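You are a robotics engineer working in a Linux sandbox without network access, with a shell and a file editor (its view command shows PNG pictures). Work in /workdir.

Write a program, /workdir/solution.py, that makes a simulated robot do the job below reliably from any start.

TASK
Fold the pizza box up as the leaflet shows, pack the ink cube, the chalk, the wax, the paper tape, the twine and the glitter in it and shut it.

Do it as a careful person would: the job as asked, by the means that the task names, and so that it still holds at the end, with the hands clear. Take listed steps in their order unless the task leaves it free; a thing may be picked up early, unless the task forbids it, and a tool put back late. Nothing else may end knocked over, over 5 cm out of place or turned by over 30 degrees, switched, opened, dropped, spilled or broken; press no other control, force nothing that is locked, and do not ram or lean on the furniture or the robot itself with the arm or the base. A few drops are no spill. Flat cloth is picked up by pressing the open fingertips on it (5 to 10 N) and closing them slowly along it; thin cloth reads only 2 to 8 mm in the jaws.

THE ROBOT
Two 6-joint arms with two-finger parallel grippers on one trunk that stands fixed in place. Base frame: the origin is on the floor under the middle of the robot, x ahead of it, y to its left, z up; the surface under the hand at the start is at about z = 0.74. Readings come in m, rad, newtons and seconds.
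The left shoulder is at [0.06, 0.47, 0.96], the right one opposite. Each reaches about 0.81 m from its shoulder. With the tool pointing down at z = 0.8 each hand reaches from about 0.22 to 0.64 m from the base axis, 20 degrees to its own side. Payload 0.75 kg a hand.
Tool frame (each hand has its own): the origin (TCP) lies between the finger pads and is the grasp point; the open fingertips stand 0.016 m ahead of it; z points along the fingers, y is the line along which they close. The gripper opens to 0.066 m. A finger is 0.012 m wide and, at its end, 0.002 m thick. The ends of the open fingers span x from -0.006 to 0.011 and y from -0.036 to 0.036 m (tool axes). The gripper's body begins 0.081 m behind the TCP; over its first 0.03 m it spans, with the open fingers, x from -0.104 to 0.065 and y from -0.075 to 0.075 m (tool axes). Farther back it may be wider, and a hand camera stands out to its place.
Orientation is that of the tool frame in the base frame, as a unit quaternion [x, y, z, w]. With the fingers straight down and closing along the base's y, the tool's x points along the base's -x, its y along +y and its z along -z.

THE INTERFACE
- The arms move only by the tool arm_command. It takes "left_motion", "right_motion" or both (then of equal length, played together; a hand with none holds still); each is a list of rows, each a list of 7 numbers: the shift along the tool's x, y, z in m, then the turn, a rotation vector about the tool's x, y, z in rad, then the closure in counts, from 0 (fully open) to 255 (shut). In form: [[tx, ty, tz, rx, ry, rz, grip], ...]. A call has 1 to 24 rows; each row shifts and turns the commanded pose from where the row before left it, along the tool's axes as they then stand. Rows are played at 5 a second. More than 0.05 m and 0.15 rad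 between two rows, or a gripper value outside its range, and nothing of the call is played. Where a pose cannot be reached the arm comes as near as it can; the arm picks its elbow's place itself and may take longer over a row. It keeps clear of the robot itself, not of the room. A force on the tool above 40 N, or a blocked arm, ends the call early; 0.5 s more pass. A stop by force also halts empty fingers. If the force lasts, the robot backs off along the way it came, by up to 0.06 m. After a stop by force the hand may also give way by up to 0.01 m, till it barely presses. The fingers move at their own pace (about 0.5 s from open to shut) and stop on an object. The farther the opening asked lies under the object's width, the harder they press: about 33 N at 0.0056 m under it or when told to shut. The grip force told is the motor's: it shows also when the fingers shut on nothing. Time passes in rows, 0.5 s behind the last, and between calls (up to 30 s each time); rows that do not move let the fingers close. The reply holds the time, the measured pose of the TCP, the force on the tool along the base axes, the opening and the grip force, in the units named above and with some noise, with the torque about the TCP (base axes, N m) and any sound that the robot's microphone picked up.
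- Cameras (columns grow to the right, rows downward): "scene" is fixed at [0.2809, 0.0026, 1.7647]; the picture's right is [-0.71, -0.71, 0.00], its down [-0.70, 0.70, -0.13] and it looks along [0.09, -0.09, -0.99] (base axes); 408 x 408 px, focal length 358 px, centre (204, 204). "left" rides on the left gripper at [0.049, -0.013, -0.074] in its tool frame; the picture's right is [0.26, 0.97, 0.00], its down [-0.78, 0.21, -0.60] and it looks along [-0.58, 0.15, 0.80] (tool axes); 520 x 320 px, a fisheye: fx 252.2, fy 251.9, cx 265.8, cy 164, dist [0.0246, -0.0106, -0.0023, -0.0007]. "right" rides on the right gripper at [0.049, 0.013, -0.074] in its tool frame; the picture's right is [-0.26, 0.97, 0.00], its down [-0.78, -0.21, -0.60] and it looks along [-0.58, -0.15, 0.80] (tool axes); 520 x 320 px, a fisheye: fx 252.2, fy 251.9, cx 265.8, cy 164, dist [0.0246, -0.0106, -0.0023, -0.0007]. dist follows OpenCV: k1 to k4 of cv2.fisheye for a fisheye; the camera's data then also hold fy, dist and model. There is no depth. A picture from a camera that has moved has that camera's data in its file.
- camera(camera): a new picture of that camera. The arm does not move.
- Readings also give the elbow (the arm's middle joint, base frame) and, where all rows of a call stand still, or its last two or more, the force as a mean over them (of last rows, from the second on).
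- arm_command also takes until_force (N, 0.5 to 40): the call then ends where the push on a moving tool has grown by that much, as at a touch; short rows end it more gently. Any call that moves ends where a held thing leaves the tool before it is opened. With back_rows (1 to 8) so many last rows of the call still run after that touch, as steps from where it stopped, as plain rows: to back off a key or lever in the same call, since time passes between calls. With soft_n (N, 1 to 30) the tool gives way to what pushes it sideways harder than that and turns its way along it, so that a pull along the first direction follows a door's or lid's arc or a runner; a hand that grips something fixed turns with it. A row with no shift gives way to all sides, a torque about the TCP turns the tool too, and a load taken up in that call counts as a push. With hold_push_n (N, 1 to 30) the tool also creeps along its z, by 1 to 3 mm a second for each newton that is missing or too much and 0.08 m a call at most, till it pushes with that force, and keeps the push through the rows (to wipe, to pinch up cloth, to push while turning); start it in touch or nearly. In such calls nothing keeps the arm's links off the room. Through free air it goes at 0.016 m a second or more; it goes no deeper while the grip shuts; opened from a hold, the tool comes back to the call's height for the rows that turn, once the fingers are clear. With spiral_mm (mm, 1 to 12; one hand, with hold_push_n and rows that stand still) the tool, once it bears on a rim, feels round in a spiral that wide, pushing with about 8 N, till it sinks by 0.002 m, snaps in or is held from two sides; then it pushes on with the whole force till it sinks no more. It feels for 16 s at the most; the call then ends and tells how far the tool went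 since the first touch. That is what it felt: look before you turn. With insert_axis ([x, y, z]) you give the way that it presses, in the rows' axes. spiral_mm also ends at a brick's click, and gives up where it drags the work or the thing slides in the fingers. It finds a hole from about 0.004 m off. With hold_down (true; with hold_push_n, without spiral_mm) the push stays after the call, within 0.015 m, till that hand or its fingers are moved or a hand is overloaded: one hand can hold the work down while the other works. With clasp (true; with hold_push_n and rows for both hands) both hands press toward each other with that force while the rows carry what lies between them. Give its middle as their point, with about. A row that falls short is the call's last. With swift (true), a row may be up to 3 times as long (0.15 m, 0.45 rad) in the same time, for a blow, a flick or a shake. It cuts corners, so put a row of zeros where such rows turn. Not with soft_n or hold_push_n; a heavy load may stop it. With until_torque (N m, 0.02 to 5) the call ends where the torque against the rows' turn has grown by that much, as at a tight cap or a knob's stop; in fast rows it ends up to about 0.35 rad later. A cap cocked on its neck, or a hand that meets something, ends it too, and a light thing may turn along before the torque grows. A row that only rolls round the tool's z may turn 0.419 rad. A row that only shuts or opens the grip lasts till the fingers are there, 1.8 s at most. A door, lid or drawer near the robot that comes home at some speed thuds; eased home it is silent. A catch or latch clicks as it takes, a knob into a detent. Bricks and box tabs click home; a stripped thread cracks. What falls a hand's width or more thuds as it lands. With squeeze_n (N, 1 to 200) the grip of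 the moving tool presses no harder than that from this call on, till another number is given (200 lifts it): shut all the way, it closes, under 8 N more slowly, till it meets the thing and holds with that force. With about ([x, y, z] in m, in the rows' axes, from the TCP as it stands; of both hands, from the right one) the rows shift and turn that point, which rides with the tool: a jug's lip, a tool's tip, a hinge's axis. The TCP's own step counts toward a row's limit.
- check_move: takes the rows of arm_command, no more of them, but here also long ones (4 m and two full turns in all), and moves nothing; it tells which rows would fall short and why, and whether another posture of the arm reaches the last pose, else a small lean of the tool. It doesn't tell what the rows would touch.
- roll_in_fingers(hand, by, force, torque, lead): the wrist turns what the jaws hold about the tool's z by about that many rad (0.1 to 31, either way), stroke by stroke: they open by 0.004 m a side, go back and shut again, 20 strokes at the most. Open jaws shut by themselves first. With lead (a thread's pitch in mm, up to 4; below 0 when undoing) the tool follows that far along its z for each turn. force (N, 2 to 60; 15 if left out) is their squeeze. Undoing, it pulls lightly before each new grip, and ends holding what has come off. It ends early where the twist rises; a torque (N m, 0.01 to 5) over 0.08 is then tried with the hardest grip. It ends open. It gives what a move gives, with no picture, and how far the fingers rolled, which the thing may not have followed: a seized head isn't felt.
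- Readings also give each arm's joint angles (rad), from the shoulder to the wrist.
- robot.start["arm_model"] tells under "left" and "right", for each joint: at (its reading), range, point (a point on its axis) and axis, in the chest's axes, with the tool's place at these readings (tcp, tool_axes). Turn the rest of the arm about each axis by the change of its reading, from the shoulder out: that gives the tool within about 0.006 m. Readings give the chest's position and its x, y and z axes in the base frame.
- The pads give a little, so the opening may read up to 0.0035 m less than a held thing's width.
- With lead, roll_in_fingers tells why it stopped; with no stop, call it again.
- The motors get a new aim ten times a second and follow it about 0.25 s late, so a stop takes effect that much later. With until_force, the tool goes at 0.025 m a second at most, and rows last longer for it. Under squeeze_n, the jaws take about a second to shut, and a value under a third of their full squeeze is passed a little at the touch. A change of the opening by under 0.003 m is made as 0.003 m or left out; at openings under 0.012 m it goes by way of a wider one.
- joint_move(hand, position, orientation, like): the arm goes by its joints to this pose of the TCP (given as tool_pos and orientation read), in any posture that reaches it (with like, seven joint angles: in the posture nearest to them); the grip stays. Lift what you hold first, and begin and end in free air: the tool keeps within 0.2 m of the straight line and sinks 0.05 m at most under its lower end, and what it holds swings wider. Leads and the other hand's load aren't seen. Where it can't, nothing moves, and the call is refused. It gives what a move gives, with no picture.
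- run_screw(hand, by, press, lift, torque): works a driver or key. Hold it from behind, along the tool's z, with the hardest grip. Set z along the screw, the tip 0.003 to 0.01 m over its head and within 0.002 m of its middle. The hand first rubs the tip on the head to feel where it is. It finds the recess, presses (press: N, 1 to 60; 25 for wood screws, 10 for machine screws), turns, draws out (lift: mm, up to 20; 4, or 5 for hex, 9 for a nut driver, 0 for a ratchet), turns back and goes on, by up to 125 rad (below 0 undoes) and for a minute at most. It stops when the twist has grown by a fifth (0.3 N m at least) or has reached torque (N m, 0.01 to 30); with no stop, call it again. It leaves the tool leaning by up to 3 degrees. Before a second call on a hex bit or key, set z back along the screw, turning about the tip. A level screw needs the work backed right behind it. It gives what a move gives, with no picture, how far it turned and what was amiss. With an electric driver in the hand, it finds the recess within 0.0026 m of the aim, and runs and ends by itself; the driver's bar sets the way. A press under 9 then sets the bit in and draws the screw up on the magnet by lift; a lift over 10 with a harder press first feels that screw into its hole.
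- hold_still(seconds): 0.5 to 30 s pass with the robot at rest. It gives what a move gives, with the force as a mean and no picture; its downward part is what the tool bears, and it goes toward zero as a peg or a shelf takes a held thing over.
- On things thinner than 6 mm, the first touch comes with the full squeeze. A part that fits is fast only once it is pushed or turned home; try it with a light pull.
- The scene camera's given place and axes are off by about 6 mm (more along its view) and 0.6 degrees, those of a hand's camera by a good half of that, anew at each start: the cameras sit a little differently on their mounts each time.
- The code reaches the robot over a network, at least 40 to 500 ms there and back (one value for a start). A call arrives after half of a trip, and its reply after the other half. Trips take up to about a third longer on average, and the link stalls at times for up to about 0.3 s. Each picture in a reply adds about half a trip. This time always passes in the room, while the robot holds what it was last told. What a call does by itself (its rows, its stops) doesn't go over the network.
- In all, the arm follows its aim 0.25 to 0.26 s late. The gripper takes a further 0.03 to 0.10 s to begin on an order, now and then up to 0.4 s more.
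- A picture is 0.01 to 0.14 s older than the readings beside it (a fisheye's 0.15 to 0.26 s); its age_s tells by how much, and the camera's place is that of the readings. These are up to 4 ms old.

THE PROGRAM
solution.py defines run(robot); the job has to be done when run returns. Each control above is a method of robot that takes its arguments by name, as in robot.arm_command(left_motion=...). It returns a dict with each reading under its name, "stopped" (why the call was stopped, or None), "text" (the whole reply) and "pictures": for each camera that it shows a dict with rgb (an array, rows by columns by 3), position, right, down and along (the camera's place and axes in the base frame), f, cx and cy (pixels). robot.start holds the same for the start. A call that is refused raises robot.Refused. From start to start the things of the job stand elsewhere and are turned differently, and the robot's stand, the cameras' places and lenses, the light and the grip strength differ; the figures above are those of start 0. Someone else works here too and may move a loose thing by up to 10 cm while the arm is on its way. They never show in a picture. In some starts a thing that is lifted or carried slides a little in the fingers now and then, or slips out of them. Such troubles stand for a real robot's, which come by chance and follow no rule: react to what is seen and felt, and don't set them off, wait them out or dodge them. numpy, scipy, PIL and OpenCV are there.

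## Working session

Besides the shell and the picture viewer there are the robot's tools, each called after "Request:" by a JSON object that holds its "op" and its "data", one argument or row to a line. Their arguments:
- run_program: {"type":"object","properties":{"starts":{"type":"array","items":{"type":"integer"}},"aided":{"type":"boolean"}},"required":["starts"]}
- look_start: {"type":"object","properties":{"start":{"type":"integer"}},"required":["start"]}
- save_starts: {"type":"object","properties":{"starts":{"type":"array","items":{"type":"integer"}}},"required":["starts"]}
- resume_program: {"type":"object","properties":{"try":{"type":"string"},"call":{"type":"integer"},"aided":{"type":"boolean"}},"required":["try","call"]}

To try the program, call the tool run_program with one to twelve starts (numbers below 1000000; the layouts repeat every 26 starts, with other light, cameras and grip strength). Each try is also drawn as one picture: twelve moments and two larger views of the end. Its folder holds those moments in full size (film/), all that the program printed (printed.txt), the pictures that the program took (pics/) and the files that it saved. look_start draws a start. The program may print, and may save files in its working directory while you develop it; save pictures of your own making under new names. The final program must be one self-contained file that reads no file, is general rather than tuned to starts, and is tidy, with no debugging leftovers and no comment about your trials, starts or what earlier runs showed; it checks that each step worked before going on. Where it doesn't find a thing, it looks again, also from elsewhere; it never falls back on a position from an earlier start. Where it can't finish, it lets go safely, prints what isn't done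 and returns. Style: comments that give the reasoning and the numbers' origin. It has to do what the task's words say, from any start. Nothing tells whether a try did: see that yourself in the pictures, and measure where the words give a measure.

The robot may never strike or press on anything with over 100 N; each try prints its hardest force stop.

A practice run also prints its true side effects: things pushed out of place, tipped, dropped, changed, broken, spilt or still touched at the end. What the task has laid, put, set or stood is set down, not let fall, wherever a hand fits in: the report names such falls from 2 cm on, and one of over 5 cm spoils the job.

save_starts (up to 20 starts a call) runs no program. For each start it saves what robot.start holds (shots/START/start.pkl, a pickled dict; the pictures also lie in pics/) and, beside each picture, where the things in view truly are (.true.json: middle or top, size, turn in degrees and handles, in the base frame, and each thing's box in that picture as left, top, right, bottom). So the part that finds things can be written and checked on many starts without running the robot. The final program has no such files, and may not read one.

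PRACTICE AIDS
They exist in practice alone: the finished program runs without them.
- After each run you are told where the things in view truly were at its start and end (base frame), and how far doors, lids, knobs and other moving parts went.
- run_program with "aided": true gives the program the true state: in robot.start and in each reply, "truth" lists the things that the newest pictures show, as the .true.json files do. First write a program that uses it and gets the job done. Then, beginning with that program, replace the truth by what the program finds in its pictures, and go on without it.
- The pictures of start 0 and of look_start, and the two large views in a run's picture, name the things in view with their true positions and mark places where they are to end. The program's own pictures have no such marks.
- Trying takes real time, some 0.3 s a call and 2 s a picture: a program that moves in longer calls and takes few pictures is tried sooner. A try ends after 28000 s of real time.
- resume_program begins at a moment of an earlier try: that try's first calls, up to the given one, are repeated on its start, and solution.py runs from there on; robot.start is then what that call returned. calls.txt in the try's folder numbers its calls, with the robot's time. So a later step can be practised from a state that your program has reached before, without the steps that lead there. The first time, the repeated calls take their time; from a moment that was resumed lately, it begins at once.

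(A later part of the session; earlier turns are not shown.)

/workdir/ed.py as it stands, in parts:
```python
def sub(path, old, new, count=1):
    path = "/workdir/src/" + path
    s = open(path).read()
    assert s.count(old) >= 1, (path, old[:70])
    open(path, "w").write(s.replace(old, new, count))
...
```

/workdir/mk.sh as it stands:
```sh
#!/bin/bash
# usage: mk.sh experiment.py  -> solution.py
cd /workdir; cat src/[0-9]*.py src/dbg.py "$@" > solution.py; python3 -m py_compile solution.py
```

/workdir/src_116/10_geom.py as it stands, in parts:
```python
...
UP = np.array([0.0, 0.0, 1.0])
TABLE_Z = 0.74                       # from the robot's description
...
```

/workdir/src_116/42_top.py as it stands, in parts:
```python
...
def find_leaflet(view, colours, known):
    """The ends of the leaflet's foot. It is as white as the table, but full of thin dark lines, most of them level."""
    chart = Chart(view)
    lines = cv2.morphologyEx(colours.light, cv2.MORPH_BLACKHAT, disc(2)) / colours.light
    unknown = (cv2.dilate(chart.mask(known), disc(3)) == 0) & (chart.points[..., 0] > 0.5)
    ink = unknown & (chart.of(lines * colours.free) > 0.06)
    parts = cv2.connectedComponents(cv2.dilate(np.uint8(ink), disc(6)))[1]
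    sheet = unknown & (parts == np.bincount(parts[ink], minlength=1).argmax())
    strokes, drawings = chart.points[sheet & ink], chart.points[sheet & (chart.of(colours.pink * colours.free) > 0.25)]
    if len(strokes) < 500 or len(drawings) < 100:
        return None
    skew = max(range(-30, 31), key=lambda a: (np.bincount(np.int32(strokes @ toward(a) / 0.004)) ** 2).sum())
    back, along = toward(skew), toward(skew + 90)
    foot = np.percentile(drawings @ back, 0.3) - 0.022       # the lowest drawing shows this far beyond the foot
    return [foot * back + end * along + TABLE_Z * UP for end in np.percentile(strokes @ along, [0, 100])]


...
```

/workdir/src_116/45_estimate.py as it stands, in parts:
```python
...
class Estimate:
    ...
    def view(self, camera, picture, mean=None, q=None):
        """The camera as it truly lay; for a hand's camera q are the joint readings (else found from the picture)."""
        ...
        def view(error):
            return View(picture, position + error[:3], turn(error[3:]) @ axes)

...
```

```bash
cd /workdir && export OMP_NUM_THREADS=1 OPENBLAS_NUM_THREADS=1 && cat > /tmp/e.py <<'E'
import sys; sys.path.insert(0,'/workdir')
from ed import *
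sub("42_top.py", '''    return [foot * back + end * along + TABLE_Z * UP for end in np.percentile(strokes @ along, [0, 100])]
''', '''    # The sheet leans back by about half its height, and is some 2 cm wider on each side than what is drawn on it.
    normal, rays = back - 0.5 * UP, strokes - view.position
    strokes = view.position + rays * ((foot - 0.5 * TABLE_Z - view.position @ normal) / (rays @ normal))[:, None]
    return [foot * back + end * along + TABLE_Z * UP for end in np.percentile(strokes @ along, [0, 100]) + [-0.025, 0.025]]
''')
E
python3 /tmp/e.py; sed -n 20,45p fake.py; python3 obl.py 2>&1 | grep -v "^   \[" | tail -12; sed -n 135,252p src/80_fold.py
```

```text
            return r
        H.take=take
    def look(s,arm,sought=None,reach=0):
        s.hands.robot.n+=1
        if sought:
            k=list(sought[0])
            if sought is RAISED: s.estimate.expect(dict(front=49,top=23,inner=3),1)
            elif k==FRONT: s.estimate.expect(dict.fromkeys(k,90),1)
            elif k[:2]==["back","lid"]: s.estimate.expect(dict.fromkeys(k,90),1)
            else: s.estimate.expect({k[0]:AFTER[k[0].strip("+-")]},1)
        return True
    def watch(s,*a): s.hands.robot.n+=1; return False
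    def survey(s,*a):
        for a in s.arms: s.park(a)
    def glance(s,arm): return None,None
    def sight(s,v,c,thing,near,r):
        if r==0.05: s.note(thing,Sighting(1,near,s.box.yaw))
        return True
    def slide(s,move):
        super().slide(move); b=s.box; s.log+=" [%.0f %.0f %.0f%s]"%(b.origin[0]*1000,b.origin[1]*1000,b.yaw," b%d"%(move.bow*1000) if move.bow else "")
    def arrange(s,st,**k):
        p=super().arrange(st,**k); s.log+=" %s%s%.1f"%(short(p.stroke.name),p.stroke.arm.name[0].upper(),p.total); return p
    def pick(s,thing,e):
        s.size=e.grasp.width-0.009; super().pick(thing,e); s.size=0.008
        s.log+=" %s%s%s/%d"%(thing.name[:2],e.arm.name[0].upper(),SLOTS.index(e.slot),np.degrees(np.arccos(-e.grasp.R[2,2]))+.5)
    TRIES=1
Traceback (most recent call last):
  File "/workdir/obl.py", line 12, in <module>
    W.survey()
    ~~~~~~~~^^
  File "<string>", line 1796, in survey
  File "<string>", line 1787, in overview
  File "<string>", line 1668, in travel
AttributeError: 'Dummy' object has no attribute 'Refused'
    def raise_front(self):
        stroke = self.get_ready(FrontStroke.options(self.arms, "front", 88, (0, -15, 15))).stroke
        hands, arm, angles = self.hands, stroke.arm, self.box.angles
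        if angles["front"] + angles["top"] < 20:
            lifted, lost = self.lift_edge(stroke)
            if lifted < 17 and not lost:                 # the edge gets away when the wall top's crease gives
                raise Failed("its edge does not come up")
            self.estimate.expect({"front": 1, "top": 15}, 4)
            self.look(arm)
        box = self.box
        against = partial(stroke.against, box)

        def push_over(path):
            ramp = [against(*path[0, :3], path[0, 3] * share) for share in (0, 0.3, 0.6)]
            self.push(arm, line(arm.goal, against(*path[0, :3], off=0.006), 0.006) + ramp + sum(stages(against, path, 7), []))

        push_over(stroke.BREAK)
        pins = [stroke.pinning(box, *node) for node in np.linspace((40, 0), (6, 10), 10)]
        hands.rub(self.braced(arm, line(arm.goal, pins[0], 0.004) + pins[1:]))
        hands.rub(self.braced(arm, pins[-1:]), rest=10)
        hands.rub(self.braced(arm, pins[:4:-2] + line(pins[5], against(2, 28, 12, off=0.006), 0.004)))
        push_over(stroke.RAISE)
        hands.wait(2)
        rest = 42, 32, 20
        self.push(arm, [against(*node) for node in np.linspace(stroke.RAISE[-1], (*rest, 0), 10)] + [against(*rest, off=0.006)])
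        hands.move(arm, raised(arm.goal._replace(width=OPEN), 0.05), rest=1)
        self.estimate.loosen(0.006, 3)
        self.measure(RAISED, arm)

    def straighten(self, arm):
        """Pinch a side upright. One that leans outward lifts its ears into the way of the inner wall."""
        name, hands = "side" + arm.mark, self.hands
        box = self.box.bent({name: 92})
        options = [(price, [raised(aim._replace(width=OPEN), 0.05), aim]) for price, aim in side_grips(box, arm)]
        _, aims = roomiest(arm, options, self.obstacles(box, [name]))
        if aims:
            self.park(hands.other(arm))
            self.arrive(arm, aims[0])
            grip, = box.carry(aims[1:], self.box)
            hands.move(arm, grip._replace(width=0.04), step=0.015)
            hands.follow({arm: [grip._replace(width=0.0)]}, rest=12, squeeze_n=15)
            hands.follow({arm: [grip]}, rest=2, squeeze_n=200)
            hands.move(arm, raised(grip._replace(width=OPEN), 0.06), rest=1)
            self.estimate.expect({name: 83}, 4)
            self.estimate.loosen(0.005, 3)

    def roll_front(self):
        """Roll the wall's top and the inner wall over, and press the tabs home."""
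        strokes = RollStroke.options(self.arms)
        if self.rolled:                                      # the plain stroke needs less room, so it stays as a last resort
            strokes = LimpRollStroke.options(self.arms) + RollStroke.options(self.arms, 1.5)
            for arm in self.arms:
                self.straighten(arm)
        hands, plan = self.hands, self.get_ready(strokes)
        stroke, arm, box = plan.stroke, plan.stroke.arm, self.box
        (start, *legs), hands.heard, self.rolled = stroke.legs(box, 8), "", True
        hands.move(arm, *start, step=0.015)
        for aims in legs:
            hands.rub(self.braced(arm, aims))
        self.rock(stroke, box)
        self.estimate.expect(dict(zip(FRONT, stroke.SHUT)), 1)
        self.let_go()
        self.latch(hands.other(arm), plan.box.carry(plan.helps[1], box))
        hands.move(arm, raised(arm.goal, 0.04), raised(arm.goal._replace(width=OPEN), 0.06), rest=1)
        if self.clicked():                                   # the doubled wall traps the front ears, and they the sides
            self.estimate.expect(dict.fromkeys(["side+", "side-", "front ear+", "front ear-"], 89), 2)
        self.estimate.loosen(0.005, 3)
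        self.measure(ROLLED + UNROLLED, arm)

    def rock(self, stroke, box):
        """Pinch the inner wall against the front wall, till the tabs have passed over the floor to their slots."""
        hands, arm, (first, last) = self.hands, stroke.arm, stroke.ROCK
        hands.rub({self.holder: [staying(-20 * UP)]})        # the pinch may lever the box up against the holding hand
        for _ in range(4):
            wide = stroke.pinch(box, *first)._replace(width=first[2] + 0.002)
            hands.rub({arm: line(arm.goal, wide, 0.004)}, squeeze_n=200)
            if arm.now.p[2] - wide.p[2] > 0.012:
                raise Failed("the inner wall has caught on the ears")
            hands.rub({arm: [stroke.pinch(box, *first)._replace(width=0.0)]}, rest=2)
            for lean, depth, _ in np.linspace(first, last, 6)[1:]:
                hands.rub({arm: [stroke.pinch(box, lean, depth, arm.opening)._replace(width=0.0)]}, rest=1)
            hands.wait(1)
            if arm.opening < stroke.PASSED[0]:
                raise Failed("the fingers missed the wall")
            if arm.opening < stroke.PASSED[1]:
                hands.rub({arm: [stroke.pinch(box, *last)._replace(width=0.0)]}, rest=2, squeeze_n=9)
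                return
        raise Failed("its tabs do not get to their slots")

    def clicked(self):
        return "click" in self.hands.heard

    def bear_down(self, arm, way, force, least):
        """Raise a hand's push (N) step by step, till the tabs have clicked and it reads so much. The robot would stop
        at a reading of 40 N; the reading includes the joints' friction. Gives the push that was last asked for."""
        try:
            while not (self.clicked() and arm.force[2] >= least) and np.linalg.norm(arm.force) < 35 and force < 55:
                force += np.clip((36 - arm.force[2]) / 3, 1.5, 5)
                self.hands.rub({arm: [staying(force * way)]}, rest=2)
        except Failed:
            return 14
        return force

    def latch(self, arm, aims):
        """Press the ridge of the wall that the other hand pinches, which drives the tabs into their slots."""
        hands, pincher, way = self.hands, self.hands.other(arm), unit(aims[1].push)
        self.travel(arm, aims[0])
        self.press(arm, aims[1]._replace(push=14 * way))
        force = self.bear_down(arm, way, 14, 0)
        # Without the friction of the pinch the same push seats the tabs fully.
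        hands.rub({pincher: [pincher.goal._replace(width=0.02)]}, rest=2, squeeze_n=200)
        self.bear_down(arm, way, force - 4, 26)
        hands.follow({arm: [arm.goal] + through([arm.goal, raised(arm.goal, 0.012), raised(backed(arm.goal, 0.04), 0.025)], 0.01)})

    def raise_back(self):
        hands, stroke = self.hands, self.get_ready(BackStroke.options(self.arms, 95)).stroke
        arm, box = stroke.arm, self.box
        start = box.angles["back"]
```

```bash
cd /workdir && ./mk.sh
```

```text
(no output)
```

Request:
{"op": "run_program", "data": {
  "starts": [57,1039,1068,70,67,62,65,66],
  "aided": true
}}

```text
start 57: the program ran to its end; ended at 1654 s after 654 calls; force stops 0; side effects: none; picture: runs/117_start57/film.png
truly, at the start (base frame, m): pizza box middle [0.363, -0.042, 0.741], turned -59.0 degrees; ink cube middle [0.357, 0.234, 0.757], turned -58.0 degrees; pizza box inside top [0.364, -0.041, 0.743], turned -59.0 degrees; chalk middle [0.417, 0.28, 0.757], turned -53.0 degrees; wax middle [0.476, 0.325, 0.757], turned -48.0 degrees; paper tape middle [0.494, -0.257, 0.757], turned 99.0 degrees; twine middle [0.421, -0.275, 0.757], turned 104.0 degrees; glitter middle [0.349, -0.293, 0.757], turned 109.0 degrees; pizza box inner wall middle [0.249, -0.112, 0.741], turned to 0.0 degrees (shut 90.0, open 0.0); pizza box wall top middle [0.268, -0.1, 0.741], turned to -0.0 degrees (shut 90.0, open 0.0); pizza box left back ear middle [0.383, 0.094, 0.741], turned to 0.0 degrees (shut 90.0, open 0.0); pizza box front wall middle [0.287, -0.088, 0.741], turned to -0.0 degrees (shut 90.0, open 0.0); pizza box left side middle [0.308, 0.049, 0.741], turned to 0.0 degrees (shut 90.0, open 0.0); pizza box right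 front ear middle [0.341, -0.179, 0.741], turned to 0.0 degrees (shut 90.0, open 0.0); pizza box left front ear middle [0.231, 0.001, 0.741], turned to 0.0 degrees (shut 90.0, open 0.0); pizza box left lid wing middle [0.462, 0.131, 0.741], turned to 0.0 degrees (shut 90.0, open 0.0)
truly, at the end (base frame, m): pizza box middle [0.303, -0.011, 0.741], turned -90.0 degrees; ink cube middle [0.282, 0.041, 0.752], turned -90.0 degrees; pizza box inside top [0.305, -0.011, 0.743], turned -90.0 degrees; wax middle [0.283, -0.011, 0.752], turned 0.0 degrees; paper tape middle [0.281, -0.059, 0.752], turned 115.0 degrees; twine middle [0.339, -0.059, 0.752], turned 120.0 degrees; glitter middle [0.338, -0.01, 0.752], turned 109.0 degrees; first narrow board middle [0.417, 0.28, 0.744], turned -53.0 degrees; second narrow board middle [0.421, -0.275, 0.744], turned 104.0 degrees; yellow gift box middle [0.57, 0.768, 0.774], turned -81.0 degrees
truly, parts that move: pizza box inner wall turns from 90 (shut) to 0 (open) degrees: 0 at the start, -1.5 to 118.9 on the way, 87.6 at the end; pizza box wall top turns from 90 (shut) to 0 (open) degrees: -0 at the start, -0 to 97.9 on the way, 91.4 at the end; pizza box left back ear turns from 90 (shut) to 0 (open) degrees: 0 at the start, -24.2 to 151.5 on the way, 87 at the end; pizza box front wall turns from 90 (shut) to 0 (open) degrees: -0 at the start, -0.1 to 91.2 on the way, 89.2 at the end; pizza box left side turns from 90 (shut) to 0 (open) degrees: 0 at the start, 0 to 144.7 on the way, 91.8 at the end; pizza box right front ear turns from 90 (shut) to 0 (open) degrees: 0 at the start, -25.7 to 150 on the way, 89.5 at the end; pizza box left front ear turns from 90 (shut) to 0 (open) degrees: 0 at the start, -24.2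 to 149.5 on the way, 89.5 at the end; pizza box left lid wing turns from 90 (shut) to 0 (open) degrees: 0 at the start, 0 to 168.8 on the way, 96.1 at the end
roll the front wall over and lock it: the hands have no room for it
roll the front wall over and lock it: the hands have no room for it
The box is folded, packed and shut.

start 1039: the program ran to its end; ended at 1467 s after 687 calls; force stops 0; side effects: none; picture: runs/117_start1039/film.png
truly, at the start (base frame, m): pizza box middle [0.349, -0.035, 0.741], turned -75.0 degrees; ink cube middle [0.396, 0.194, 0.757], turned 9.0 degrees; pizza box inside top [0.351, -0.035, 0.743], turned -75.0 degrees; chalk middle [0.378, 0.266, 0.757], turned 14.0 degrees; wax middle [0.36, 0.339, 0.757], turned 19.0 degrees; paper tape middle [0.456, -0.362, 0.757], turned -35.0 degrees; twine middle [0.493, -0.297, 0.757], turned -30.0 degrees; glitter middle [0.531, -0.232, 0.757], turned -25.0 degrees; pizza box left side middle [0.322, 0.068, 0.741], turned to 0.0 degrees (shut 90.0, open 0.0); pizza box left back ear middle [0.408, 0.09, 0.741], turned to 0.0 degrees (shut 90.0, open 0.0); pizza box left front ear middle [0.236, 0.045, 0.741], turned to 0.0 degrees (shut 90.0, open 0.0); pizza box right side middle [0.376, -0.138, 0.741], turned to 0.0 degrees (shut 90.0, open 0.0); pizza box right front ear middle [0.289, -0.16, 0.741], turned to 0.0 degrees (shut 90.0, open 0.0); first narrow board middle [0.378, 0.266, 0.744], turned 14.0 degrees; pizza box left lid wing middle [0.494, 0.103, 0.741], turned to 0.0 degrees (shut 90.0, open 0.0); pizza box back wall middle [0.435, -0.012, 0.741], turned to -0.0 degrees (shut 90.0, open 0.0)
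truly, at the end (base frame, m): pizza box middle [0.339, 0.013, 0.741], turned -88.0 degrees; pizza box inside top [0.34, 0.013, 0.743], turned -88.0 degrees; first narrow board middle [0.378, 0.266, 0.744], turned 14.0 degrees; second narrow board middle [0.493, -0.297, 0.744], turned -30.0 degrees
truly, parts that move: pizza box left side turns from 90 (shut) to 0 (open) degrees: 0 at the start, 0 to 147 on the way, 89.7 at the end; pizza box left back ear turns from 90 (shut) to 0 (open) degrees: 0 at the start, -29.6 to 151.2 on the way, 89.3 at the end; pizza box left front ear turns from 90 (shut) to 0 (open) degrees: 0 at the start, -29.7 to 150.2 on the way, 89.5 at the end; pizza box right side turns from 90 (shut) to 0 (open) degrees: 0 at the start, 0 to 150.3 on the way, 89.4 at the end; pizza box right front ear turns from 90 (shut) to 0 (open) degrees: 0 at the start, -43 to 150.7 on the way, 89.5 at the end; pizza box left lid wing turns from 90 (shut) to 0 (open) degrees: 0 at the start, 0 to 166.8 on the way, 94.4 at the end; pizza box back wall turns from 90 (shut) to 0 (open) degrees: -0 at the start, -0.7 to 90.6 on the way, 86.9 at the end; pizza box right back ear turns from 90 (shut) to 0 (open) degrees: 0 at the start, -18.4 to 151.2 on the way, 89.3 at the end
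raise the front wall: not as it should be yet
raise the front wall: not as it should be yet
The box is folded, packed and shut.

start 1068: the program ran to its end; ended at 1474 s after 656 calls; force stops 0; side effects: none; picture: runs/117_start1068/film.png
truly, at the start (base frame, m): pizza box middle [0.355, 0.036, 0.741], turned -97.0 degrees; ink cube middle [0.404, 0.263, 0.757], turned -72.0 degrees; pizza box inside top [0.356, 0.036, 0.743], turned -97.0 degrees; chalk middle [0.473, 0.292, 0.757], turned -67.0 degrees; wax middle [0.542, 0.321, 0.757], turned -62.0 degrees; paper tape middle [0.369, -0.174, 0.757], turned -164.0 degrees; twine middle [0.396, -0.244, 0.757], turned -159.0 degrees; glitter middle [0.424, -0.314, 0.757], turned -154.0 degrees; pizza box left side middle [0.368, 0.141, 0.741], turned to 0.0 degrees (shut 90.0, open 0.0); pizza box right front ear middle [0.252, -0.058, 0.741], turned to 0.0 degrees (shut 90.0, open 0.0); pizza box right side middle [0.341, -0.07, 0.741], turned to 0.0 degrees (shut 90.0, open 0.0); pizza box left front ear middle [0.279, 0.152, 0.741], turned to 0.0 degrees (shut 90.0, open 0.0); pizza box left back ear middle [0.455, 0.13, 0.741], turned to 0.0 degrees (shut 90.0, open 0.0); first narrow board middle [0.473, 0.292, 0.744], turned -67.0 degrees; pizza box front wall middle [0.266, 0.047, 0.741], turned to -0.0 degrees (shut 90.0, open 0.0); pizza box wall top middle [0.244, 0.05, 0.741], turned to -0.0 degrees (shut 90.0, open 0.0)
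truly, at the end (base frame, m): pizza box middle [0.346, 0.002, 0.741], turned -95.0 degrees; ink cube middle [0.329, 0.053, 0.752], turned -95.0 degrees; pizza box inside top [0.348, 0.002, 0.743], turned -95.0 degrees; wax middle [0.323, 0.004, 0.752], turned -95.0 degrees; paper tape middle [0.318, -0.045, 0.752], turned -169.0 degrees; twine middle [0.373, -0.049, 0.752], turned -118.0 degrees; glitter middle [0.376, -0.001, 0.752], turned -158.0 degrees; first narrow board middle [0.473, 0.292, 0.744], turned -67.0 degrees; second narrow board middle [0.394, -0.244, 0.744], turned -159.0 degrees
truly, parts that move: pizza box left side turns from 90 (shut) to 0 (open) degrees: 0 at the start, 0 to 146.5 on the way, 91 at the end; pizza box right front ear turns from 90 (shut) to 0 (open) degrees: 0 at the start, -27.9 to 150.7 on the way, 89.5 at the end; pizza box right side turns from 90 (shut) to 0 (open) degrees: 0 at the start, 0 to 146.3 on the way, 89.7 at the end; pizza box left front ear turns from 90 (shut) to 0 (open) degrees: 0 at the start, -27.9 to 150.5 on the way, 89.5 at the end; pizza box left back ear turns from 90 (shut) to 0 (open) degrees: 0 at the start, -27.9 to 151.2 on the way, 85.5 at the end; pizza box front wall turns from 90 (shut) to 0 (open) degrees: -0 at the start, -0.1 to 91.2 on the way, 89.2 at the end; pizza box wall top turns from 90 (shut) to 0 (open) degrees: -0 at the start, -0 to 97.7 on the way, 92.8 at the end; pizza box inner wall turns from 90 (shut) to 0 (open) degrees: 0 at the start, -1.2 to 116.4 on the way, 86.2 at the end
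fold the lid's flap up: not as it should be yet
The box is folded, packed and shut.

start 70: the program ran to its end; ended at 1587 s after 626 calls; force stops 0; side effects: none; picture: runs/117_start70/film.png
truly, at the start (base frame, m): pizza box middle [0.369, -0.066, 0.741], turned -106.0 degrees; ink cube middle [0.56, 0.133, 0.757], turned 88.0 degrees; pizza box inside top [0.371, -0.067, 0.743], turned -106.0 degrees; chalk middle [0.485, 0.129, 0.757], turned 93.0 degrees; wax middle [0.411, 0.125, 0.757], turned 98.0 degrees; paper tape middle [0.528, -0.403, 0.757], turned 74.0 degrees; twine middle [0.454, -0.389, 0.757], turned 79.0 degrees; glitter middle [0.38, -0.375, 0.757], turned 84.0 degrees; pizza box left front ear middle [0.312, 0.061, 0.741], turned to 0.0 degrees (shut 90.0, open 0.0); pizza box left side middle [0.399, 0.036, 0.741], turned to 0.0 degrees (shut 90.0, open 0.0); pizza box front wall middle [0.284, -0.042, 0.741], turned to -0.0 degrees (shut 90.0, open 0.0); pizza box wall top middle [0.262, -0.035, 0.741], turned to -0.0 degrees (shut 90.0, open 0.0); pizza box inner wall middle [0.24, -0.029, 0.741], turned to 0.0 degrees (shut 90.0, open 0.0); second narrow board middle [0.454, -0.389, 0.744], turned 79.0 degrees; pizza box left back ear middle [0.483, 0.011, 0.741], turned to 0.0 degrees (shut 90.0, open 0.0); first narrow board middle [0.485, 0.129, 0.744], turned 93.0 degrees
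truly, at the end (base frame, m): pizza box middle [0.324, -0.015, 0.741], turned -104.0 degrees; ink cube middle [0.372, 0.023, 0.752], turned 91.0 degrees; pizza box inside top [0.326, -0.016, 0.743], turned -104.0 degrees; chalk middle [0.316, 0.04, 0.752], turned 76.0 degrees; wax middle [0.306, -0.008, 0.752], turned 76.0 degrees; paper tape middle [0.29, -0.059, 0.752], turned 90.0 degrees; twine middle [0.348, -0.071, 0.752], turned 95.0 degrees; glitter middle [0.361, -0.023, 0.752], turned 100.0 degrees; second narrow board middle [0.454, -0.389, 0.744], turned 79.0 degrees
truly, parts that move: pizza box left front ear turns from 90 (shut) to 0 (open) degrees: 0 at the start, -29.4 to 150.7 on the way, 89.5 at the end; pizza box left side turns from 90 (shut) to 0 (open) degrees: 0 at the start, 0 to 146.9 on the way, 89.7 at the end; pizza box front wall turns from 90 (shut) to 0 (open) degrees: -0 at the start, -0.1 to 91 on the way, 89.2 at the end; pizza box wall top turns from 90 (shut) to 0 (open) degrees: -0 at the start, -0 to 98 on the way, 92.4 at the end; pizza box inner wall turns from 90 (shut) to 0 (open) degrees: 0 at the start, 0 to 118.4 on the way, 86.6 at the end; pizza box left back ear turns from 90 (shut) to 0 (open) degrees: 0 at the start, -29.4 to 151.4 on the way, 89.3 at the end; pizza box right lid wing turns from 90 (shut) to 0 (open) degrees: 0 at the start, 0 to 168.4 on the way, 90.6 at the end; pizza box right back ear turns from 90 (shut) to 0 (open) degrees: 0 at the start, -30.8 to 150.8 on the way, 84.6 at the end
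pack the wax: it is no longer there
The box is folded, packed and shut.

start 67: the program ran to its end; ended at 1499 s after 636 calls; force stops 0; side effects: none; picture: runs/117_start67/film.png
truly, at the start (base frame, m): pizza box middle [0.378, -0.116, 0.741], turned -109.0 degrees; ink cube middle [0.296, 0.113, 0.757], turned -100.0 degrees; pizza box inside top [0.38, -0.117, 0.743], turned -109.0 degrees; chalk middle [0.371, 0.106, 0.757], turned -95.0 degrees; wax middle [0.446, 0.099, 0.757], turned -90.0 degrees; paper tape middle [0.352, -0.314, 0.757], turned -128.0 degrees; twine middle [0.415, -0.355, 0.757], turned -123.0 degrees; glitter middle [0.478, -0.396, 0.757], turned -118.0 degrees; pizza box left front ear middle [0.328, 0.014, 0.741], turned to 0.0 degrees (shut 90.0, open 0.0); first narrow board middle [0.371, 0.106, 0.744], turned -95.0 degrees; second narrow board middle [0.415, -0.355, 0.744], turned -123.0 degrees; pizza box left side middle [0.413, -0.016, 0.741], turned to 0.0 degrees (shut 90.0, open 0.0); pizza box front wall middle [0.294, -0.087, 0.741], turned to -0.0 degrees (shut 90.0, open 0.0); pizza box wall top middle [0.273, -0.079, 0.741], turned to -0.0 degrees (shut 90.0, open 0.0); pizza box right back ear middle [0.426, -0.245, 0.741], turned to 0.0 degrees (shut 90.0, open 0.0); pizza box inner wall middle [0.252, -0.072, 0.741], turned to 0.0 degrees (shut 90.0, open 0.0)
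truly, at the end (base frame, m): pizza box middle [0.315, -0.026, 0.741], turned -91.0 degrees; ink cube middle [0.293, 0.025, 0.752], turned -92.0 degrees; pizza box inside top [0.316, -0.026, 0.743], turned -91.0 degrees; wax middle [0.287, -0.023, 0.752], turned -92.0 degrees; paper tape middle [0.292, -0.076, 0.752], turned -131.0 degrees; twine middle [0.35, -0.079, 0.752], turned -109.0 degrees; glitter middle [0.35, -0.027, 0.752], turned -118.0 degrees; second narrow board middle [0.415, -0.355, 0.744], turned -123.0 degrees; pizza box right side middle [0.313, -0.113, 0.761], turned to 89.7 degrees (shut 90.0, open 0.0); pizza box right lid wing middle [0.318, -0.108, 0.763], turned to 89.7 degrees (shut 90.0, open 0.0)
truly, parts that move: pizza box left front ear turns from 90 (shut) to 0 (open) degrees: 0 at the start, -24.7 to 150.8 on the way, 89.5 at the end; pizza box left side turns from 90 (shut) to 0 (open) degrees: 0 at the start, 0 to 144.9 on the way, 89.7 at the end; pizza box front wall turns from 90 (shut) to 0 (open) degrees: -0 at the start, -0 to 91.7 on the way, 89.2 at the end; pizza box wall top turns from 90 (shut) to 0 (open) degrees: -0 at the start, -0 to 87.7 on the way, 86.9 at the end; pizza box right back ear turns from 90 (shut) to 0 (open) degrees: 0 at the start, -27.9 to 150.9 on the way, 85.1 at the end; pizza box inner wall turns from 90 (shut) to 0 (open) degrees: 0 at the start, 0 to 118.8 on the way, 92.1 at the end; pizza box right side turns from 90 (shut) to 0 (open) degrees: 0 at the start, 0 to 146.6 on the way, 89.7 at the end; pizza box right lid wing turns from 90 (shut) to 0 (open) degrees: 0 at the start, 0 to 168.1 on the way, 89.7 at the end
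fold the left wing up: not as it should be yet
The box is folded, packed and shut.

start 62: the program ran to its end; ended at 1321 s after 581 calls; force stops 0; side effects: none; picture: runs/117_start62/film.png
truly, at the start (base frame, m): pizza box middle [0.35, 0.01, 0.741], turned -67.0 degrees; ink cube middle [0.568, 0.267, 0.757], turned 89.0 degrees; pizza box inside top [0.351, 0.011, 0.743], turned -67.0 degrees; chalk middle [0.493, 0.261, 0.757], turned 94.0 degrees; wax middle [0.418, 0.256, 0.757], turned 99.0 degrees; paper tape middle [0.307, -0.247, 0.757], turned -98.0 degrees; twine middle [0.382, -0.25, 0.757], turned -93.0 degrees; glitter middle [0.456, -0.253, 0.757], turned -88.0 degrees; pizza box left back ear middle [0.39, 0.142, 0.741], turned to 0.0 degrees (shut 90.0, open 0.0); pizza box left lid wing middle [0.474, 0.166, 0.741], turned to 0.0 degrees (shut 90.0, open 0.0); pizza box left side middle [0.309, 0.108, 0.741], turned to 0.0 degrees (shut 90.0, open 0.0); pizza box back wall middle [0.432, 0.044, 0.741], turned to -0.0 degrees (shut 90.0, open 0.0); pizza box lid middle [0.509, 0.076, 0.741], turned to 0.0 degrees (shut 90.0, open 0.0); first narrow board middle [0.493, 0.261, 0.744], turned 94.0 degrees; pizza box left front ear middle [0.226, 0.073, 0.741], turned to 0.0 degrees (shut 90.0, open 0.0); pizza box lid flap middle [0.582, 0.107, 0.741], turned to 0.0 degrees (shut 90.0, open 0.0)
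truly, at the end (base frame, m): pizza box middle [0.338, 0.012, 0.741], turned -88.0 degrees; pizza box inside top [0.34, 0.012, 0.743], turned -88.0 degrees; second narrow board middle [0.381, -0.25, 0.744], turned -93.0 degrees; first narrow board middle [0.493, 0.261, 0.744], turned 94.0 degrees
truly, parts that move: pizza box left back ear turns from 90 (shut) to 0 (open) degrees: 0 at the start, -28.1 to 150.8 on the way, 89.3 at the end; pizza box left lid wing turns from 90 (shut) to 0 (open) degrees: 0 at the start, 0 to 166.4 on the way, 94.2 at the end; pizza box left side turns from 90 (shut) to 0 (open) degrees: 0 at the start, 0 to 146.8 on the way, 89.7 at the end; pizza box back wall turns from 90 (shut) to 0 (open) degrees: -0 at the start, -0.5 to 90.6 on the way, 87 at the end; pizza box lid turns from 90 (shut) to 0 (open) degrees: 0 at the start, -0.3 to 96 on the way, 96 at the end; pizza box left front ear turns from 90 (shut) to 0 (open) degrees: 0 at the start, -28.1 to 150.8 on the way, 89.5 at the end; pizza box lid flap turns from 90 (shut) to 0 (open) degrees: 0 at the start, 0 to 114.1 on the way, 83.4 at the end; pizza box right front ear turns from 90 (shut) to 0 (open) degrees: 0 at the start, -20.7 to 151.1 on the way, 89.5 at the end
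pack the ink cube: it is no longer there
The box is folded, packed and shut.

start 65: the program ran to its end; ended at 1328 s after 586 calls; force stops 0; side effects: none; picture: runs/117_start65/film.png
truly, at the start (base frame, m): pizza box middle [0.37, 0.01, 0.742], turned -56.0 degrees; ink cube middle [0.54, 0.382, 0.758], turned 137.0 degrees; pizza box inside top [0.371, 0.011, 0.743], turned -56.0 degrees; chalk middle [0.494, 0.323, 0.757], turned 142.0 degrees; wax middle [0.448, 0.264, 0.757], turned 147.0 degrees; paper tape middle [0.433, -0.171, 0.758], turned 171.0 degrees; twine middle [0.427, -0.246, 0.758], turned 176.0 degrees; glitter middle [0.421, -0.321, 0.758], turned -179.0 degrees; pizza box right front ear middle [0.356, -0.128, 0.741], turned to 0.0 degrees (shut 90.0, open 0.0); pizza box front wall middle [0.297, -0.04, 0.741], turned to 0.0 degrees (shut 90.0, open 0.0); pizza box wall top middle [0.278, -0.053, 0.741], turned to 0.0 degrees (shut 90.0, open 0.0); pizza box inner wall middle [0.259, -0.066, 0.741], turned to 0.0 degrees (shut 90.0, open 0.0); pizza box right side middle [0.43, -0.078, 0.741], turned to -0.0 degrees (shut 90.0, open 0.0); pizza box left back ear middle [0.383, 0.147, 0.742], turned to 0.0 degrees (shut 90.0, open 0.0); pizza box left lid wing middle [0.46, 0.188, 0.741], turned to -0.0 degrees (shut 90.0, open 0.0); first narrow board middle [0.494, 0.323, 0.744], turned 142.0 degrees
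truly, at the end (base frame, m): pizza box middle [0.304, -0.006, 0.741], turned -90.0 degrees; pizza box inside top [0.306, -0.006, 0.743], turned -90.0 degrees; first narrow board middle [0.494, 0.323, 0.744], turned 142.0 degrees; second narrow board middle [0.429, -0.25, 0.744], turned 175.0 degrees
truly, parts that move: pizza box right front ear turns from 90 (shut) to 0 (open) degrees: 0 at the start, -35.7 to 150.3 on the way, 89.5 at the end; pizza box front wall turns from 90 (shut) to 0 (open) degrees: 0 at the start, 0 to 91.1 on the way, 89.2 at the end; pizza box wall top turns from 90 (shut) to 0 (open) degrees: 0 at the start, 0 to 98.1 on the way, 91.3 at the end; pizza box inner wall turns from 90 (shut) to 0 (open) degrees: 0 at the start, 0 to 119.7 on the way, 87.7 at the end; pizza box right side turns from 90 (shut) to 0 (open) degrees: -0 at the start, -0 to 148.4 on the way, 89.3 at the end; pizza box left back ear turns from 90 (shut) to 0 (open) degrees: 0 at the start, -26.6 to 152 on the way, 89.3 at the end; pizza box left lid wing turns from 90 (shut) to 0 (open) degrees: -0 at the start, -0.1 to 167.2 on the way, 95.9 at the end; pizza box left front ear turns from 90 (shut) to 0 (open) degrees: 0 at the start, -26.6 to 150.8 on the way, 89.5 at the end
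The box is folded, packed and shut.

start 66: the program ran to its end; ended at 1524 s after 595 calls; force stops 0; side effects: none; picture: runs/117_start66/film.png
truly, at the start (base frame, m): pizza box middle [0.348, 0.047, 0.741], turned -82.0 degrees; ink cube middle [0.475, 0.248, 0.757], turned -98.0 degrees; pizza box inside top [0.35, 0.047, 0.743], turned -82.0 degrees; chalk middle [0.55, 0.244, 0.757], turned -93.0 degrees; wax middle [0.625, 0.239, 0.757], turned -88.0 degrees; paper tape middle [0.563, -0.152, 0.757], turned 166.0 degrees; twine middle [0.552, -0.226, 0.757], turned 171.0 degrees; glitter middle [0.54, -0.3, 0.757], turned 176.0 degrees; pizza box right side middle [0.363, -0.058, 0.741], turned to 0.0 degrees (shut 90.0, open 0.0); pizza box right back ear middle [0.45, -0.045, 0.741], turned to 0.0 degrees (shut 90.0, open 0.0); pizza box right front ear middle [0.274, -0.07, 0.741], turned to 0.0 degrees (shut 90.0, open 0.0); pizza box left side middle [0.333, 0.152, 0.741], turned to 0.0 degrees (shut 90.0, open 0.0); pizza box left back ear middle [0.421, 0.164, 0.741], turned to 0.0 degrees (shut 90.0, open 0.0); pizza box right lid wing middle [0.535, -0.024, 0.741], turned to 0.0 degrees (shut 90.0, open 0.0); pizza box back wall middle [0.436, 0.06, 0.741], turned to -0.0 degrees (shut 90.0, open 0.0); second narrow board middle [0.552, -0.226, 0.744], turned 171.0 degrees
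truly, at the end (base frame, m): pizza box middle [0.288, 0.004, 0.741], turned -100.0 degrees; ink cube middle [0.274, 0.054, 0.752], turned -100.0 degrees; pizza box inside top [0.29, 0.004, 0.743], turned -100.0 degrees; wax middle [0.328, -0.006, 0.752], turned -87.0 degrees; paper tape middle [0.266, 0.01, 0.752], turned 170.0 degrees; twine middle [0.256, -0.04, 0.752], turned 161.0 degrees; glitter middle [0.313, -0.05, 0.752], turned -165.0 degrees; first narrow board middle [0.561, 0.241, 0.744], turned -93.0 degrees; second narrow board middle [0.552, -0.226, 0.744], turned 171.0 degrees
truly, parts that move: pizza box right side turns from 90 (shut) to 0 (open) degrees: 0 at the start, 0 to 145.7 on the way, 89.3 at the end; pizza box right back ear turns from 90 (shut) to 0 (open) degrees: 0 at the start, -26.9 to 150.4 on the way, 84.7 at the end; pizza box right front ear turns from 90 (shut) to 0 (open) degrees: 0 at the start, -27 to 151 on the way, 89.5 at the end; pizza box left side turns from 90 (shut) to 0 (open) degrees: 0 at the start, 0 to 147 on the way, 91.9 at the end; pizza box left back ear turns from 90 (shut) to 0 (open) degrees: 0 at the start, -29.7 to 151.5 on the way, 89.4 at the end; pizza box right lid wing turns from 90 (shut) to 0 (open) degrees: 0 at the start, 0 to 162.4 on the way, 92.5 at the end; pizza box back wall turns from 90 (shut) to 0 (open) degrees: -0 at the start, -0.3 to 90.6 on the way, 87 at the end; pizza box front wall turns from 90 (shut) to 0 (open) degrees: -0 at the start, -0 to 91.1 on the way, 89.2 at the end
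The box is folded, packed and shut.
```

```bash
cd /workdir && rm -rf src_117 && cp -r src src_117 && for s in 57 1039; do echo "#### $s"; grep -vE "^      \[" runs/117_start$s/log.txt | grep -vE "sight|errand|LAST" | awk '/front wall/{p=1} /wing up/{p=0} p' | cut -c1-250; done; grep -h survey runs/117_start{57,1039,1068}/log.txt | cut -c1-250
```

```text
#### 57
== [203] t=529 cpu=54 raise the front wall
[204] slide [311.  29.   7.] by [ 45. -90.  48.] bow 0.015
[209] look l  True 0.99 err [ 6.2 -1.9 -0.2] s+=84/84 fe+=85/85 be+=86/86 fe-=85/85 be-=86/85 0.3s
[215] look l  True 0.99 err [ 5.7 -1.9 -0.5] s+=84/84 fe+=85/85 be+=86/86 s-=84/84 fe-=85/85 be-=86/85 0.3s
[215] plan front right 0.37 st=0 sw=0 flip=-1 up= end=88 [358. -61.  55.] [array([46., -0.,  4.])] 4.5s
[218] look l  True 0.85 err [ 5.1 -2.1 -0.4] s+=84/84 be+=86/86 s-=84/84 0.2s
[223] look r  True 0.78 err [ 4.4 -2.5 -0.5] fe+=85/85 be+=86/86 fe-=85/85 be-=86/85 0.2s
[238] lifted 30  top=15 fe+=85 be+=86 fe-=85 be-=86
[239] look r  True 0.83 err [ 4.7 -2.8 -0.5] top=15/14 fe+=85/85 be+=86/86 fe-=85/85 be-=86/85 0.2s
[253] look r ['front', 'top', 'inner'] True 0.75 err [ 5.7 -2.3 -0.5] front=50/48 top=29/30 inner=2/3 s+=83/84 be+=86/86 s-=84/84 be-=86/86 1.2s
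== [253] t=639 cpu=62 roll the front wall over and lock it
PRINT roll the front wall over and lock it: the hands have no room for it
[254] WITHDRAW 
[263] survey [358. -63.  55.] 0.95 [ 6.2 -4.   0.1] boards 2 leaflet [[698.0, -343.0], [518.0, 377.0]] ink c:0.72/5 chalk:0.91/9 wax:0.76/470 paper:0.33/7 twine:0.86/55 glitt:0.99/24 7.7s
[265] look r ['front', 'top', 'inner'] True 0.95 err [ 5.1 -2.1 -0.5] front=49/50 top=29/21 inner=2/10 s+=83/83 fe+=85/85 s-=84/83 fe-=85/86 2.2s
PRINT roll the front wall over and lock it: the hands have no room for it
[265] WITHDRAW 
[270] survey [358. -63.  55.] 0.95 [ 5.8 -3.6  0. ] boards 2 leaflet [[665.0, -314.0], [665.0, 303.0]] ink c:0.75/5 chalk:0.91/9 wax:0.76/468 paper:0.35/5 twine:0.87/55 glitt:0.99/24 6.6s
[272] look r ['front', 'top', 'inner'] True 0.95 err [ 4.7 -2.2 -0.6] front=49/51 top=29/29 s+=83/83 fe+=85/85 s-=84/83 fe-=85/85 2.0s
[272] slide [357. -61.  54.] by [ 30.  75. -40.] bow 0
[276] look l  True 0.98 err [ 4.7 -2.3 -0.6] front=49/51 top=29/29 s+=83/84 fe+=85/85 be+=86/86 fe-=85/86 0.2s
[282] look l  True 0.98 err [ 4.9 -2.9 -0.8] front=49/51 top=29/29 s+=83/84 fe+=85/85 be+=86/85 be-=86/86 0.3s
[282] slide [386.  14.  14.] by [15. 15. 24.] bow 0.015
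[285] look l  True 0.99 err [ 4.7 -2.9 -0.8] front=49/51 top=29/29 s+=83/83 fe+=85/85 be+=86/85 be-=86/86 0.2s
[291] look l  True 0.97 err [ 4.7 -2.3 -0.5] front=49/51 top=29/29 s+=82/83 fe+=85/85 be+=86/85 be-=86/86 0.3s
[291] plan front right 1.02 st=-55 sw=-15 flip=-1 up= end=90 [401.  28.  38.] [array([10., 30.,  4.]), array([-45.,  31.,  42.])] 28.7s
[293] look l  True 0.96 err [ 4.4 -2.2 -0.4] front=49/50 top=29/28 s+=82/83 fe+=85/85 be+=86/85 be-=86/86 0.3s
[298] look r  True 0.96 err [ 4.8 -1.9 -0.4] front=49/50 top=29/28 s+=82/83 fe+=85/85 be+=86/85 be-=86/84 0.2s
   !! call 329 heard click, click
[333] look r ['front', 'top', 'inner'] True 0.95 err [ 5.9 -2.9 -0.6] front=89/89 top=92/89 inner=87/89 s+=90/89 fe+=90/89 s-=90/89 fe-=90/89 be-=85/85 1.3s
#### 1039
== [192] t=453 cpu=47 raise the front wall
[193] slide [365.   9.  -2.] by [ 45. -75.  48.] bow 0.015
[197] look l  True 0.98 err [-0.6  1.   0.6] s+=83/84 fe+=85/85 be+=85/85 fe-=85/85 be-=85/85 0.3s
[203] look l  True 0.97 err [0.3 2.2 0.3] s+=82/83 fe+=85/85 be+=85/85 fe-=85/85 be-=85/85 0.2s
[203] plan front right 0.92 st=-15 sw=0 flip=1 up= end=88 [410. -66.  46.] [array([ 46., -15.,   4.])] 6.6s
[205] look l  True 0.88 err [0.1 2.3 0.4] s+=82/84 be+=85/84 s-=84/84 be-=85/85 0.2s
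[211] look r  True 0.92 err [-0.4  2.3  0.3] be+=85/84 s-=84/84 fe-=85/85 be-=85/85 0.3s
[225] lifted 29  be+=85 s-=84 fe-=85 be-=85
[226] look r  True 0.90 err [-0.2  2.   0.3] front=0/-4 top=0/8 be+=85/84 s-=84/84 fe-=85/85 be-=85/85 0.2s
[240] look r ['front', 'top', 'inner'] True 0.92 err [-0.   2.   0.3] s+=82/83 be+=85/84 s-=84/84 fe-=85/85 be-=85/85 1.2s
PRINT raise the front wall: not as it should be yet
[240] WITHDRAW 
[251] survey [409. -67.  47.] 0.92 [ 0.2 -0.3  0.7] boards 2 leaflet [[627.0, -195.0], [692.0, 335.0]] ink c:0.63/1 chalk:0.92/2 wax:0.68/18 paper:0.63/11 twine:0.82/4 glitt:0.98/40 7.0s
[253] look r ['front', 'top', 'inner'] True 0.91 err [-0.   1.9  0.3] s+=82/82 fe+=85/85 s-=84/84 fe-=85/85 be-=85/85 1.8s
[253] plan front right 0.93 st=-15 sw=0 flip=-1 up= end=88 [409. -65.  46.] [array([ 46., -15.,   4.])] 0.8s
[257] look l  True 0.91 err [-0.6  2.1  0.4] s+=82/83 be+=85/84 s-=84/84 be-=85/85 0.3s
[262] look r  True 0.79 err [-0.6  2.1  0.4] inner=0/2 be+=85/84 s-=84/84 fe-=85/85 be-=85/85 0.2s
[275] lifted 31  be+=85 s-=84 fe-=85 be-=85
[276] look r  True 0.76 err [ 1.6 -1.5  0.5] front=0/-7 top=0/8 be+=85/84 s-=84/84 fe-=85/85 be-=85/85 0.3s
[290] look r ['front', 'top', 'inner'] True 0.86 err [-0.1  2.   0.5] s+=82/83 be+=85/84 s-=84/84 fe-=85/85 be-=85/85 1.1s
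PRINT raise the front wall: not as it should be yet
[290] WITHDRAW 
[300] survey [407. -66.  47.] 0.90 [-0.4  0.2  0.7] boards 2 leaflet [[627.0, -195.0], [692.0, 335.0]] ink c:0.65/2 chalk:0.92/3 wax:0.69/18 paper:0.64/10 twine:0.82/4 glitt:0.98/40 7.8s
[302] look r ['front', 'top', 'inner'] True 0.91 err [-0.3  2.6  0.5] s+=82/82 fe+=85/85 s-=84/84 fe-=85/85 be-=85/86 1.6s
[302] plan front right 0.92 st=0 sw=-15 flip=-1 up= end=88 [407. -63.  47.] [array([46.,  0.,  5.])] 0.9s
[305] look l  True 0.95 err [-0.3  2.3  0.5] s+=82/82 fe+=85/85 be+=85/84 s-=84/84 be-=85/84 0.2s
[310] look r  True 0.74 err [-0.4  2.2  0.5] inner=0/2 fe+=85/85 be+=85/84 fe-=85/85 be-=85/84 0.3s
[325] lifted 28  front=2 s+=82 be+=85 fe-=85 be-=85
[326] look r  True 0.75 err [-1.2  1.3  0.6] front=2/-1 top=1/12 s+=82/82 be+=85/84 fe-=85/85 be-=85/84 0.2s
[340] look r ['front', 'top', 'inner'] True 0.68 err [1.5 1.1 0.5] front=44/43 top=28/30 inner=3/3 s+=82/82 be+=85/84 s-=84/85 be-=85/84 1.0s
== [340] t=756 cpu=82 roll the front wall over and lock it
[341] plan front right 1.39 st=-55 sw=-15 flip=-1 up= end=90 [407. -64.  47.] [array([10., 30.,  4.]), array([-45.,  12.,  42.])] 0.6s
[345] look l  True 0.96 err [0.4 2.2 0.6] front=44/44 top=28/30 inner=3/3 s+=82/82 fe+=85/85 be+=85/84 be-=85/84 0.3s
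[350] look r  True 0.90 err [-0.3  2.2  0.6] front=44/44 top=28/30 inner=3/3 s+=82/82 fe+=85/85 be+=85/84 fe-=85/85 0.2s
   !! call 375 heard click, click
[381] look r ['front', 'top', 'inner'] True 0.98 err [-0.3  2.9 -0.1] front=89/89 top=88/89 inner=91/89 s+=89/89 fe+=90/89 s-=89/89 fe-=90/89 be-=84/84 1.6s
[6] survey [374. -41.  32.] 0.93 [11.1  0.7  1.1] boards 2 leaflet [[674.0, -302.0], [674.0, 309.0]] ink c:0.72/9 chalk:0.90/7 wax:0.52/9 paper:0.34/17 twine:0.85/108 glitt:0.99/27 5.3s
[30] survey [367. -46.  32.] 0.92 [ 3.7 -3.8  0.6] boards 2 leaflet [[697.0, -340.0], [518.0, 377.0]] ink c:0.70/3 chalk:0.90/8 wax:0.52/1 paper:0.34/6 twine:0.85/110 glitt:0.99 4.6s
[263] survey [358. -63.  55.] 0.95 [ 6.2 -4.   0.1] boards 2 leaflet [[698.0, -343.0], [518.0, 377.0]] ink c:0.72/5 chalk:0.91/9 wax:0.76/470 paper:0.33/7 twine:0.86/55 glitt:0.99/24 7.7s
[270] survey [358. -63.  55.] 0.95 [ 5.8 -3.6  0. ] boards 2 leaflet [[665.0, -314.0], [665.0, 303.0]] ink c:0.75/5 chalk:0.91/9 wax:0.76/468 paper:0.35/5 twine:0.87/55 glitt:0.99/24 6.6s
[6] survey [357. -36.  15.] 0.92 [ 7.5 -1.4  0.2] boards 2 leaflet [[636.0, -198.0], [701.0, 332.0]] ink c:0.66/7 chalk:0.92/6 wax:0.68/13 paper:0.65/12 twine:0.81/10 glitt:0.99/36 4.9s
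[30] survey [348. -35.  15.] 0.92 [-1.2 -0.5  0.1] boards 2 leaflet [[627.0, -197.0], [692.0, 335.0]] ink c:0.66/2 chalk:0.92/3 wax:0.70/16 paper:0.64/8 twine:0.82/1 glitt:0.98/38 5.3s
[251] survey [409. -67.  47.] 0.92 [ 0.2 -0.3  0.7] boards 2 leaflet [[627.0, -195.0], [692.0, 335.0]] ink c:0.63/1 chalk:0.92/2 wax:0.68/18 paper:0.63/11 twine:0.82/4 glitt:0.98/40 7.0s
[300] survey [407. -66.  47.] 0.90 [-0.4  0.2  0.7] boards 2 leaflet [[627.0, -195.0], [692.0, 335.0]] ink c:0.65/2 chalk:0.92/3 wax:0.69/18 paper:0.64/10 twine:0.82/4 glitt:0.98/40 7.8s
[6] survey [359.  30.  -7.] 0.98 [ 4.  -5.7 -0. ] boards 2 leaflet [[682.0, -322.0], [638.0, 176.0]] ink c:0.40/21 chalk:0.81/34 wax:0.80/298 paper:0.41/7 twine:0.87/528 glitt:0.99/17 5.6s
[30] survey [354.  35.  -7.] 0.98 [-0.7 -1.   0.3] boards 2 leaflet [[678.0, -314.0], [634.0, 181.0]] ink c:0.43/13 chalk:0.80/38 wax:0.80/289 paper:0.41/2 twine:0.90/539 glitt:0.99/22 5.2s
[435] survey [276.  55.   1.] 0.95 [ 0.1 -0.9  0.2] boards 2 leaflet [[679.0, -317.0], [636.0, 182.0]] ink c:0.40/7 chalk:0.81/37 wax:0.43/213 paper:0.41/1 twine:0.80/1 glitt:0.99/25 7.8s
```

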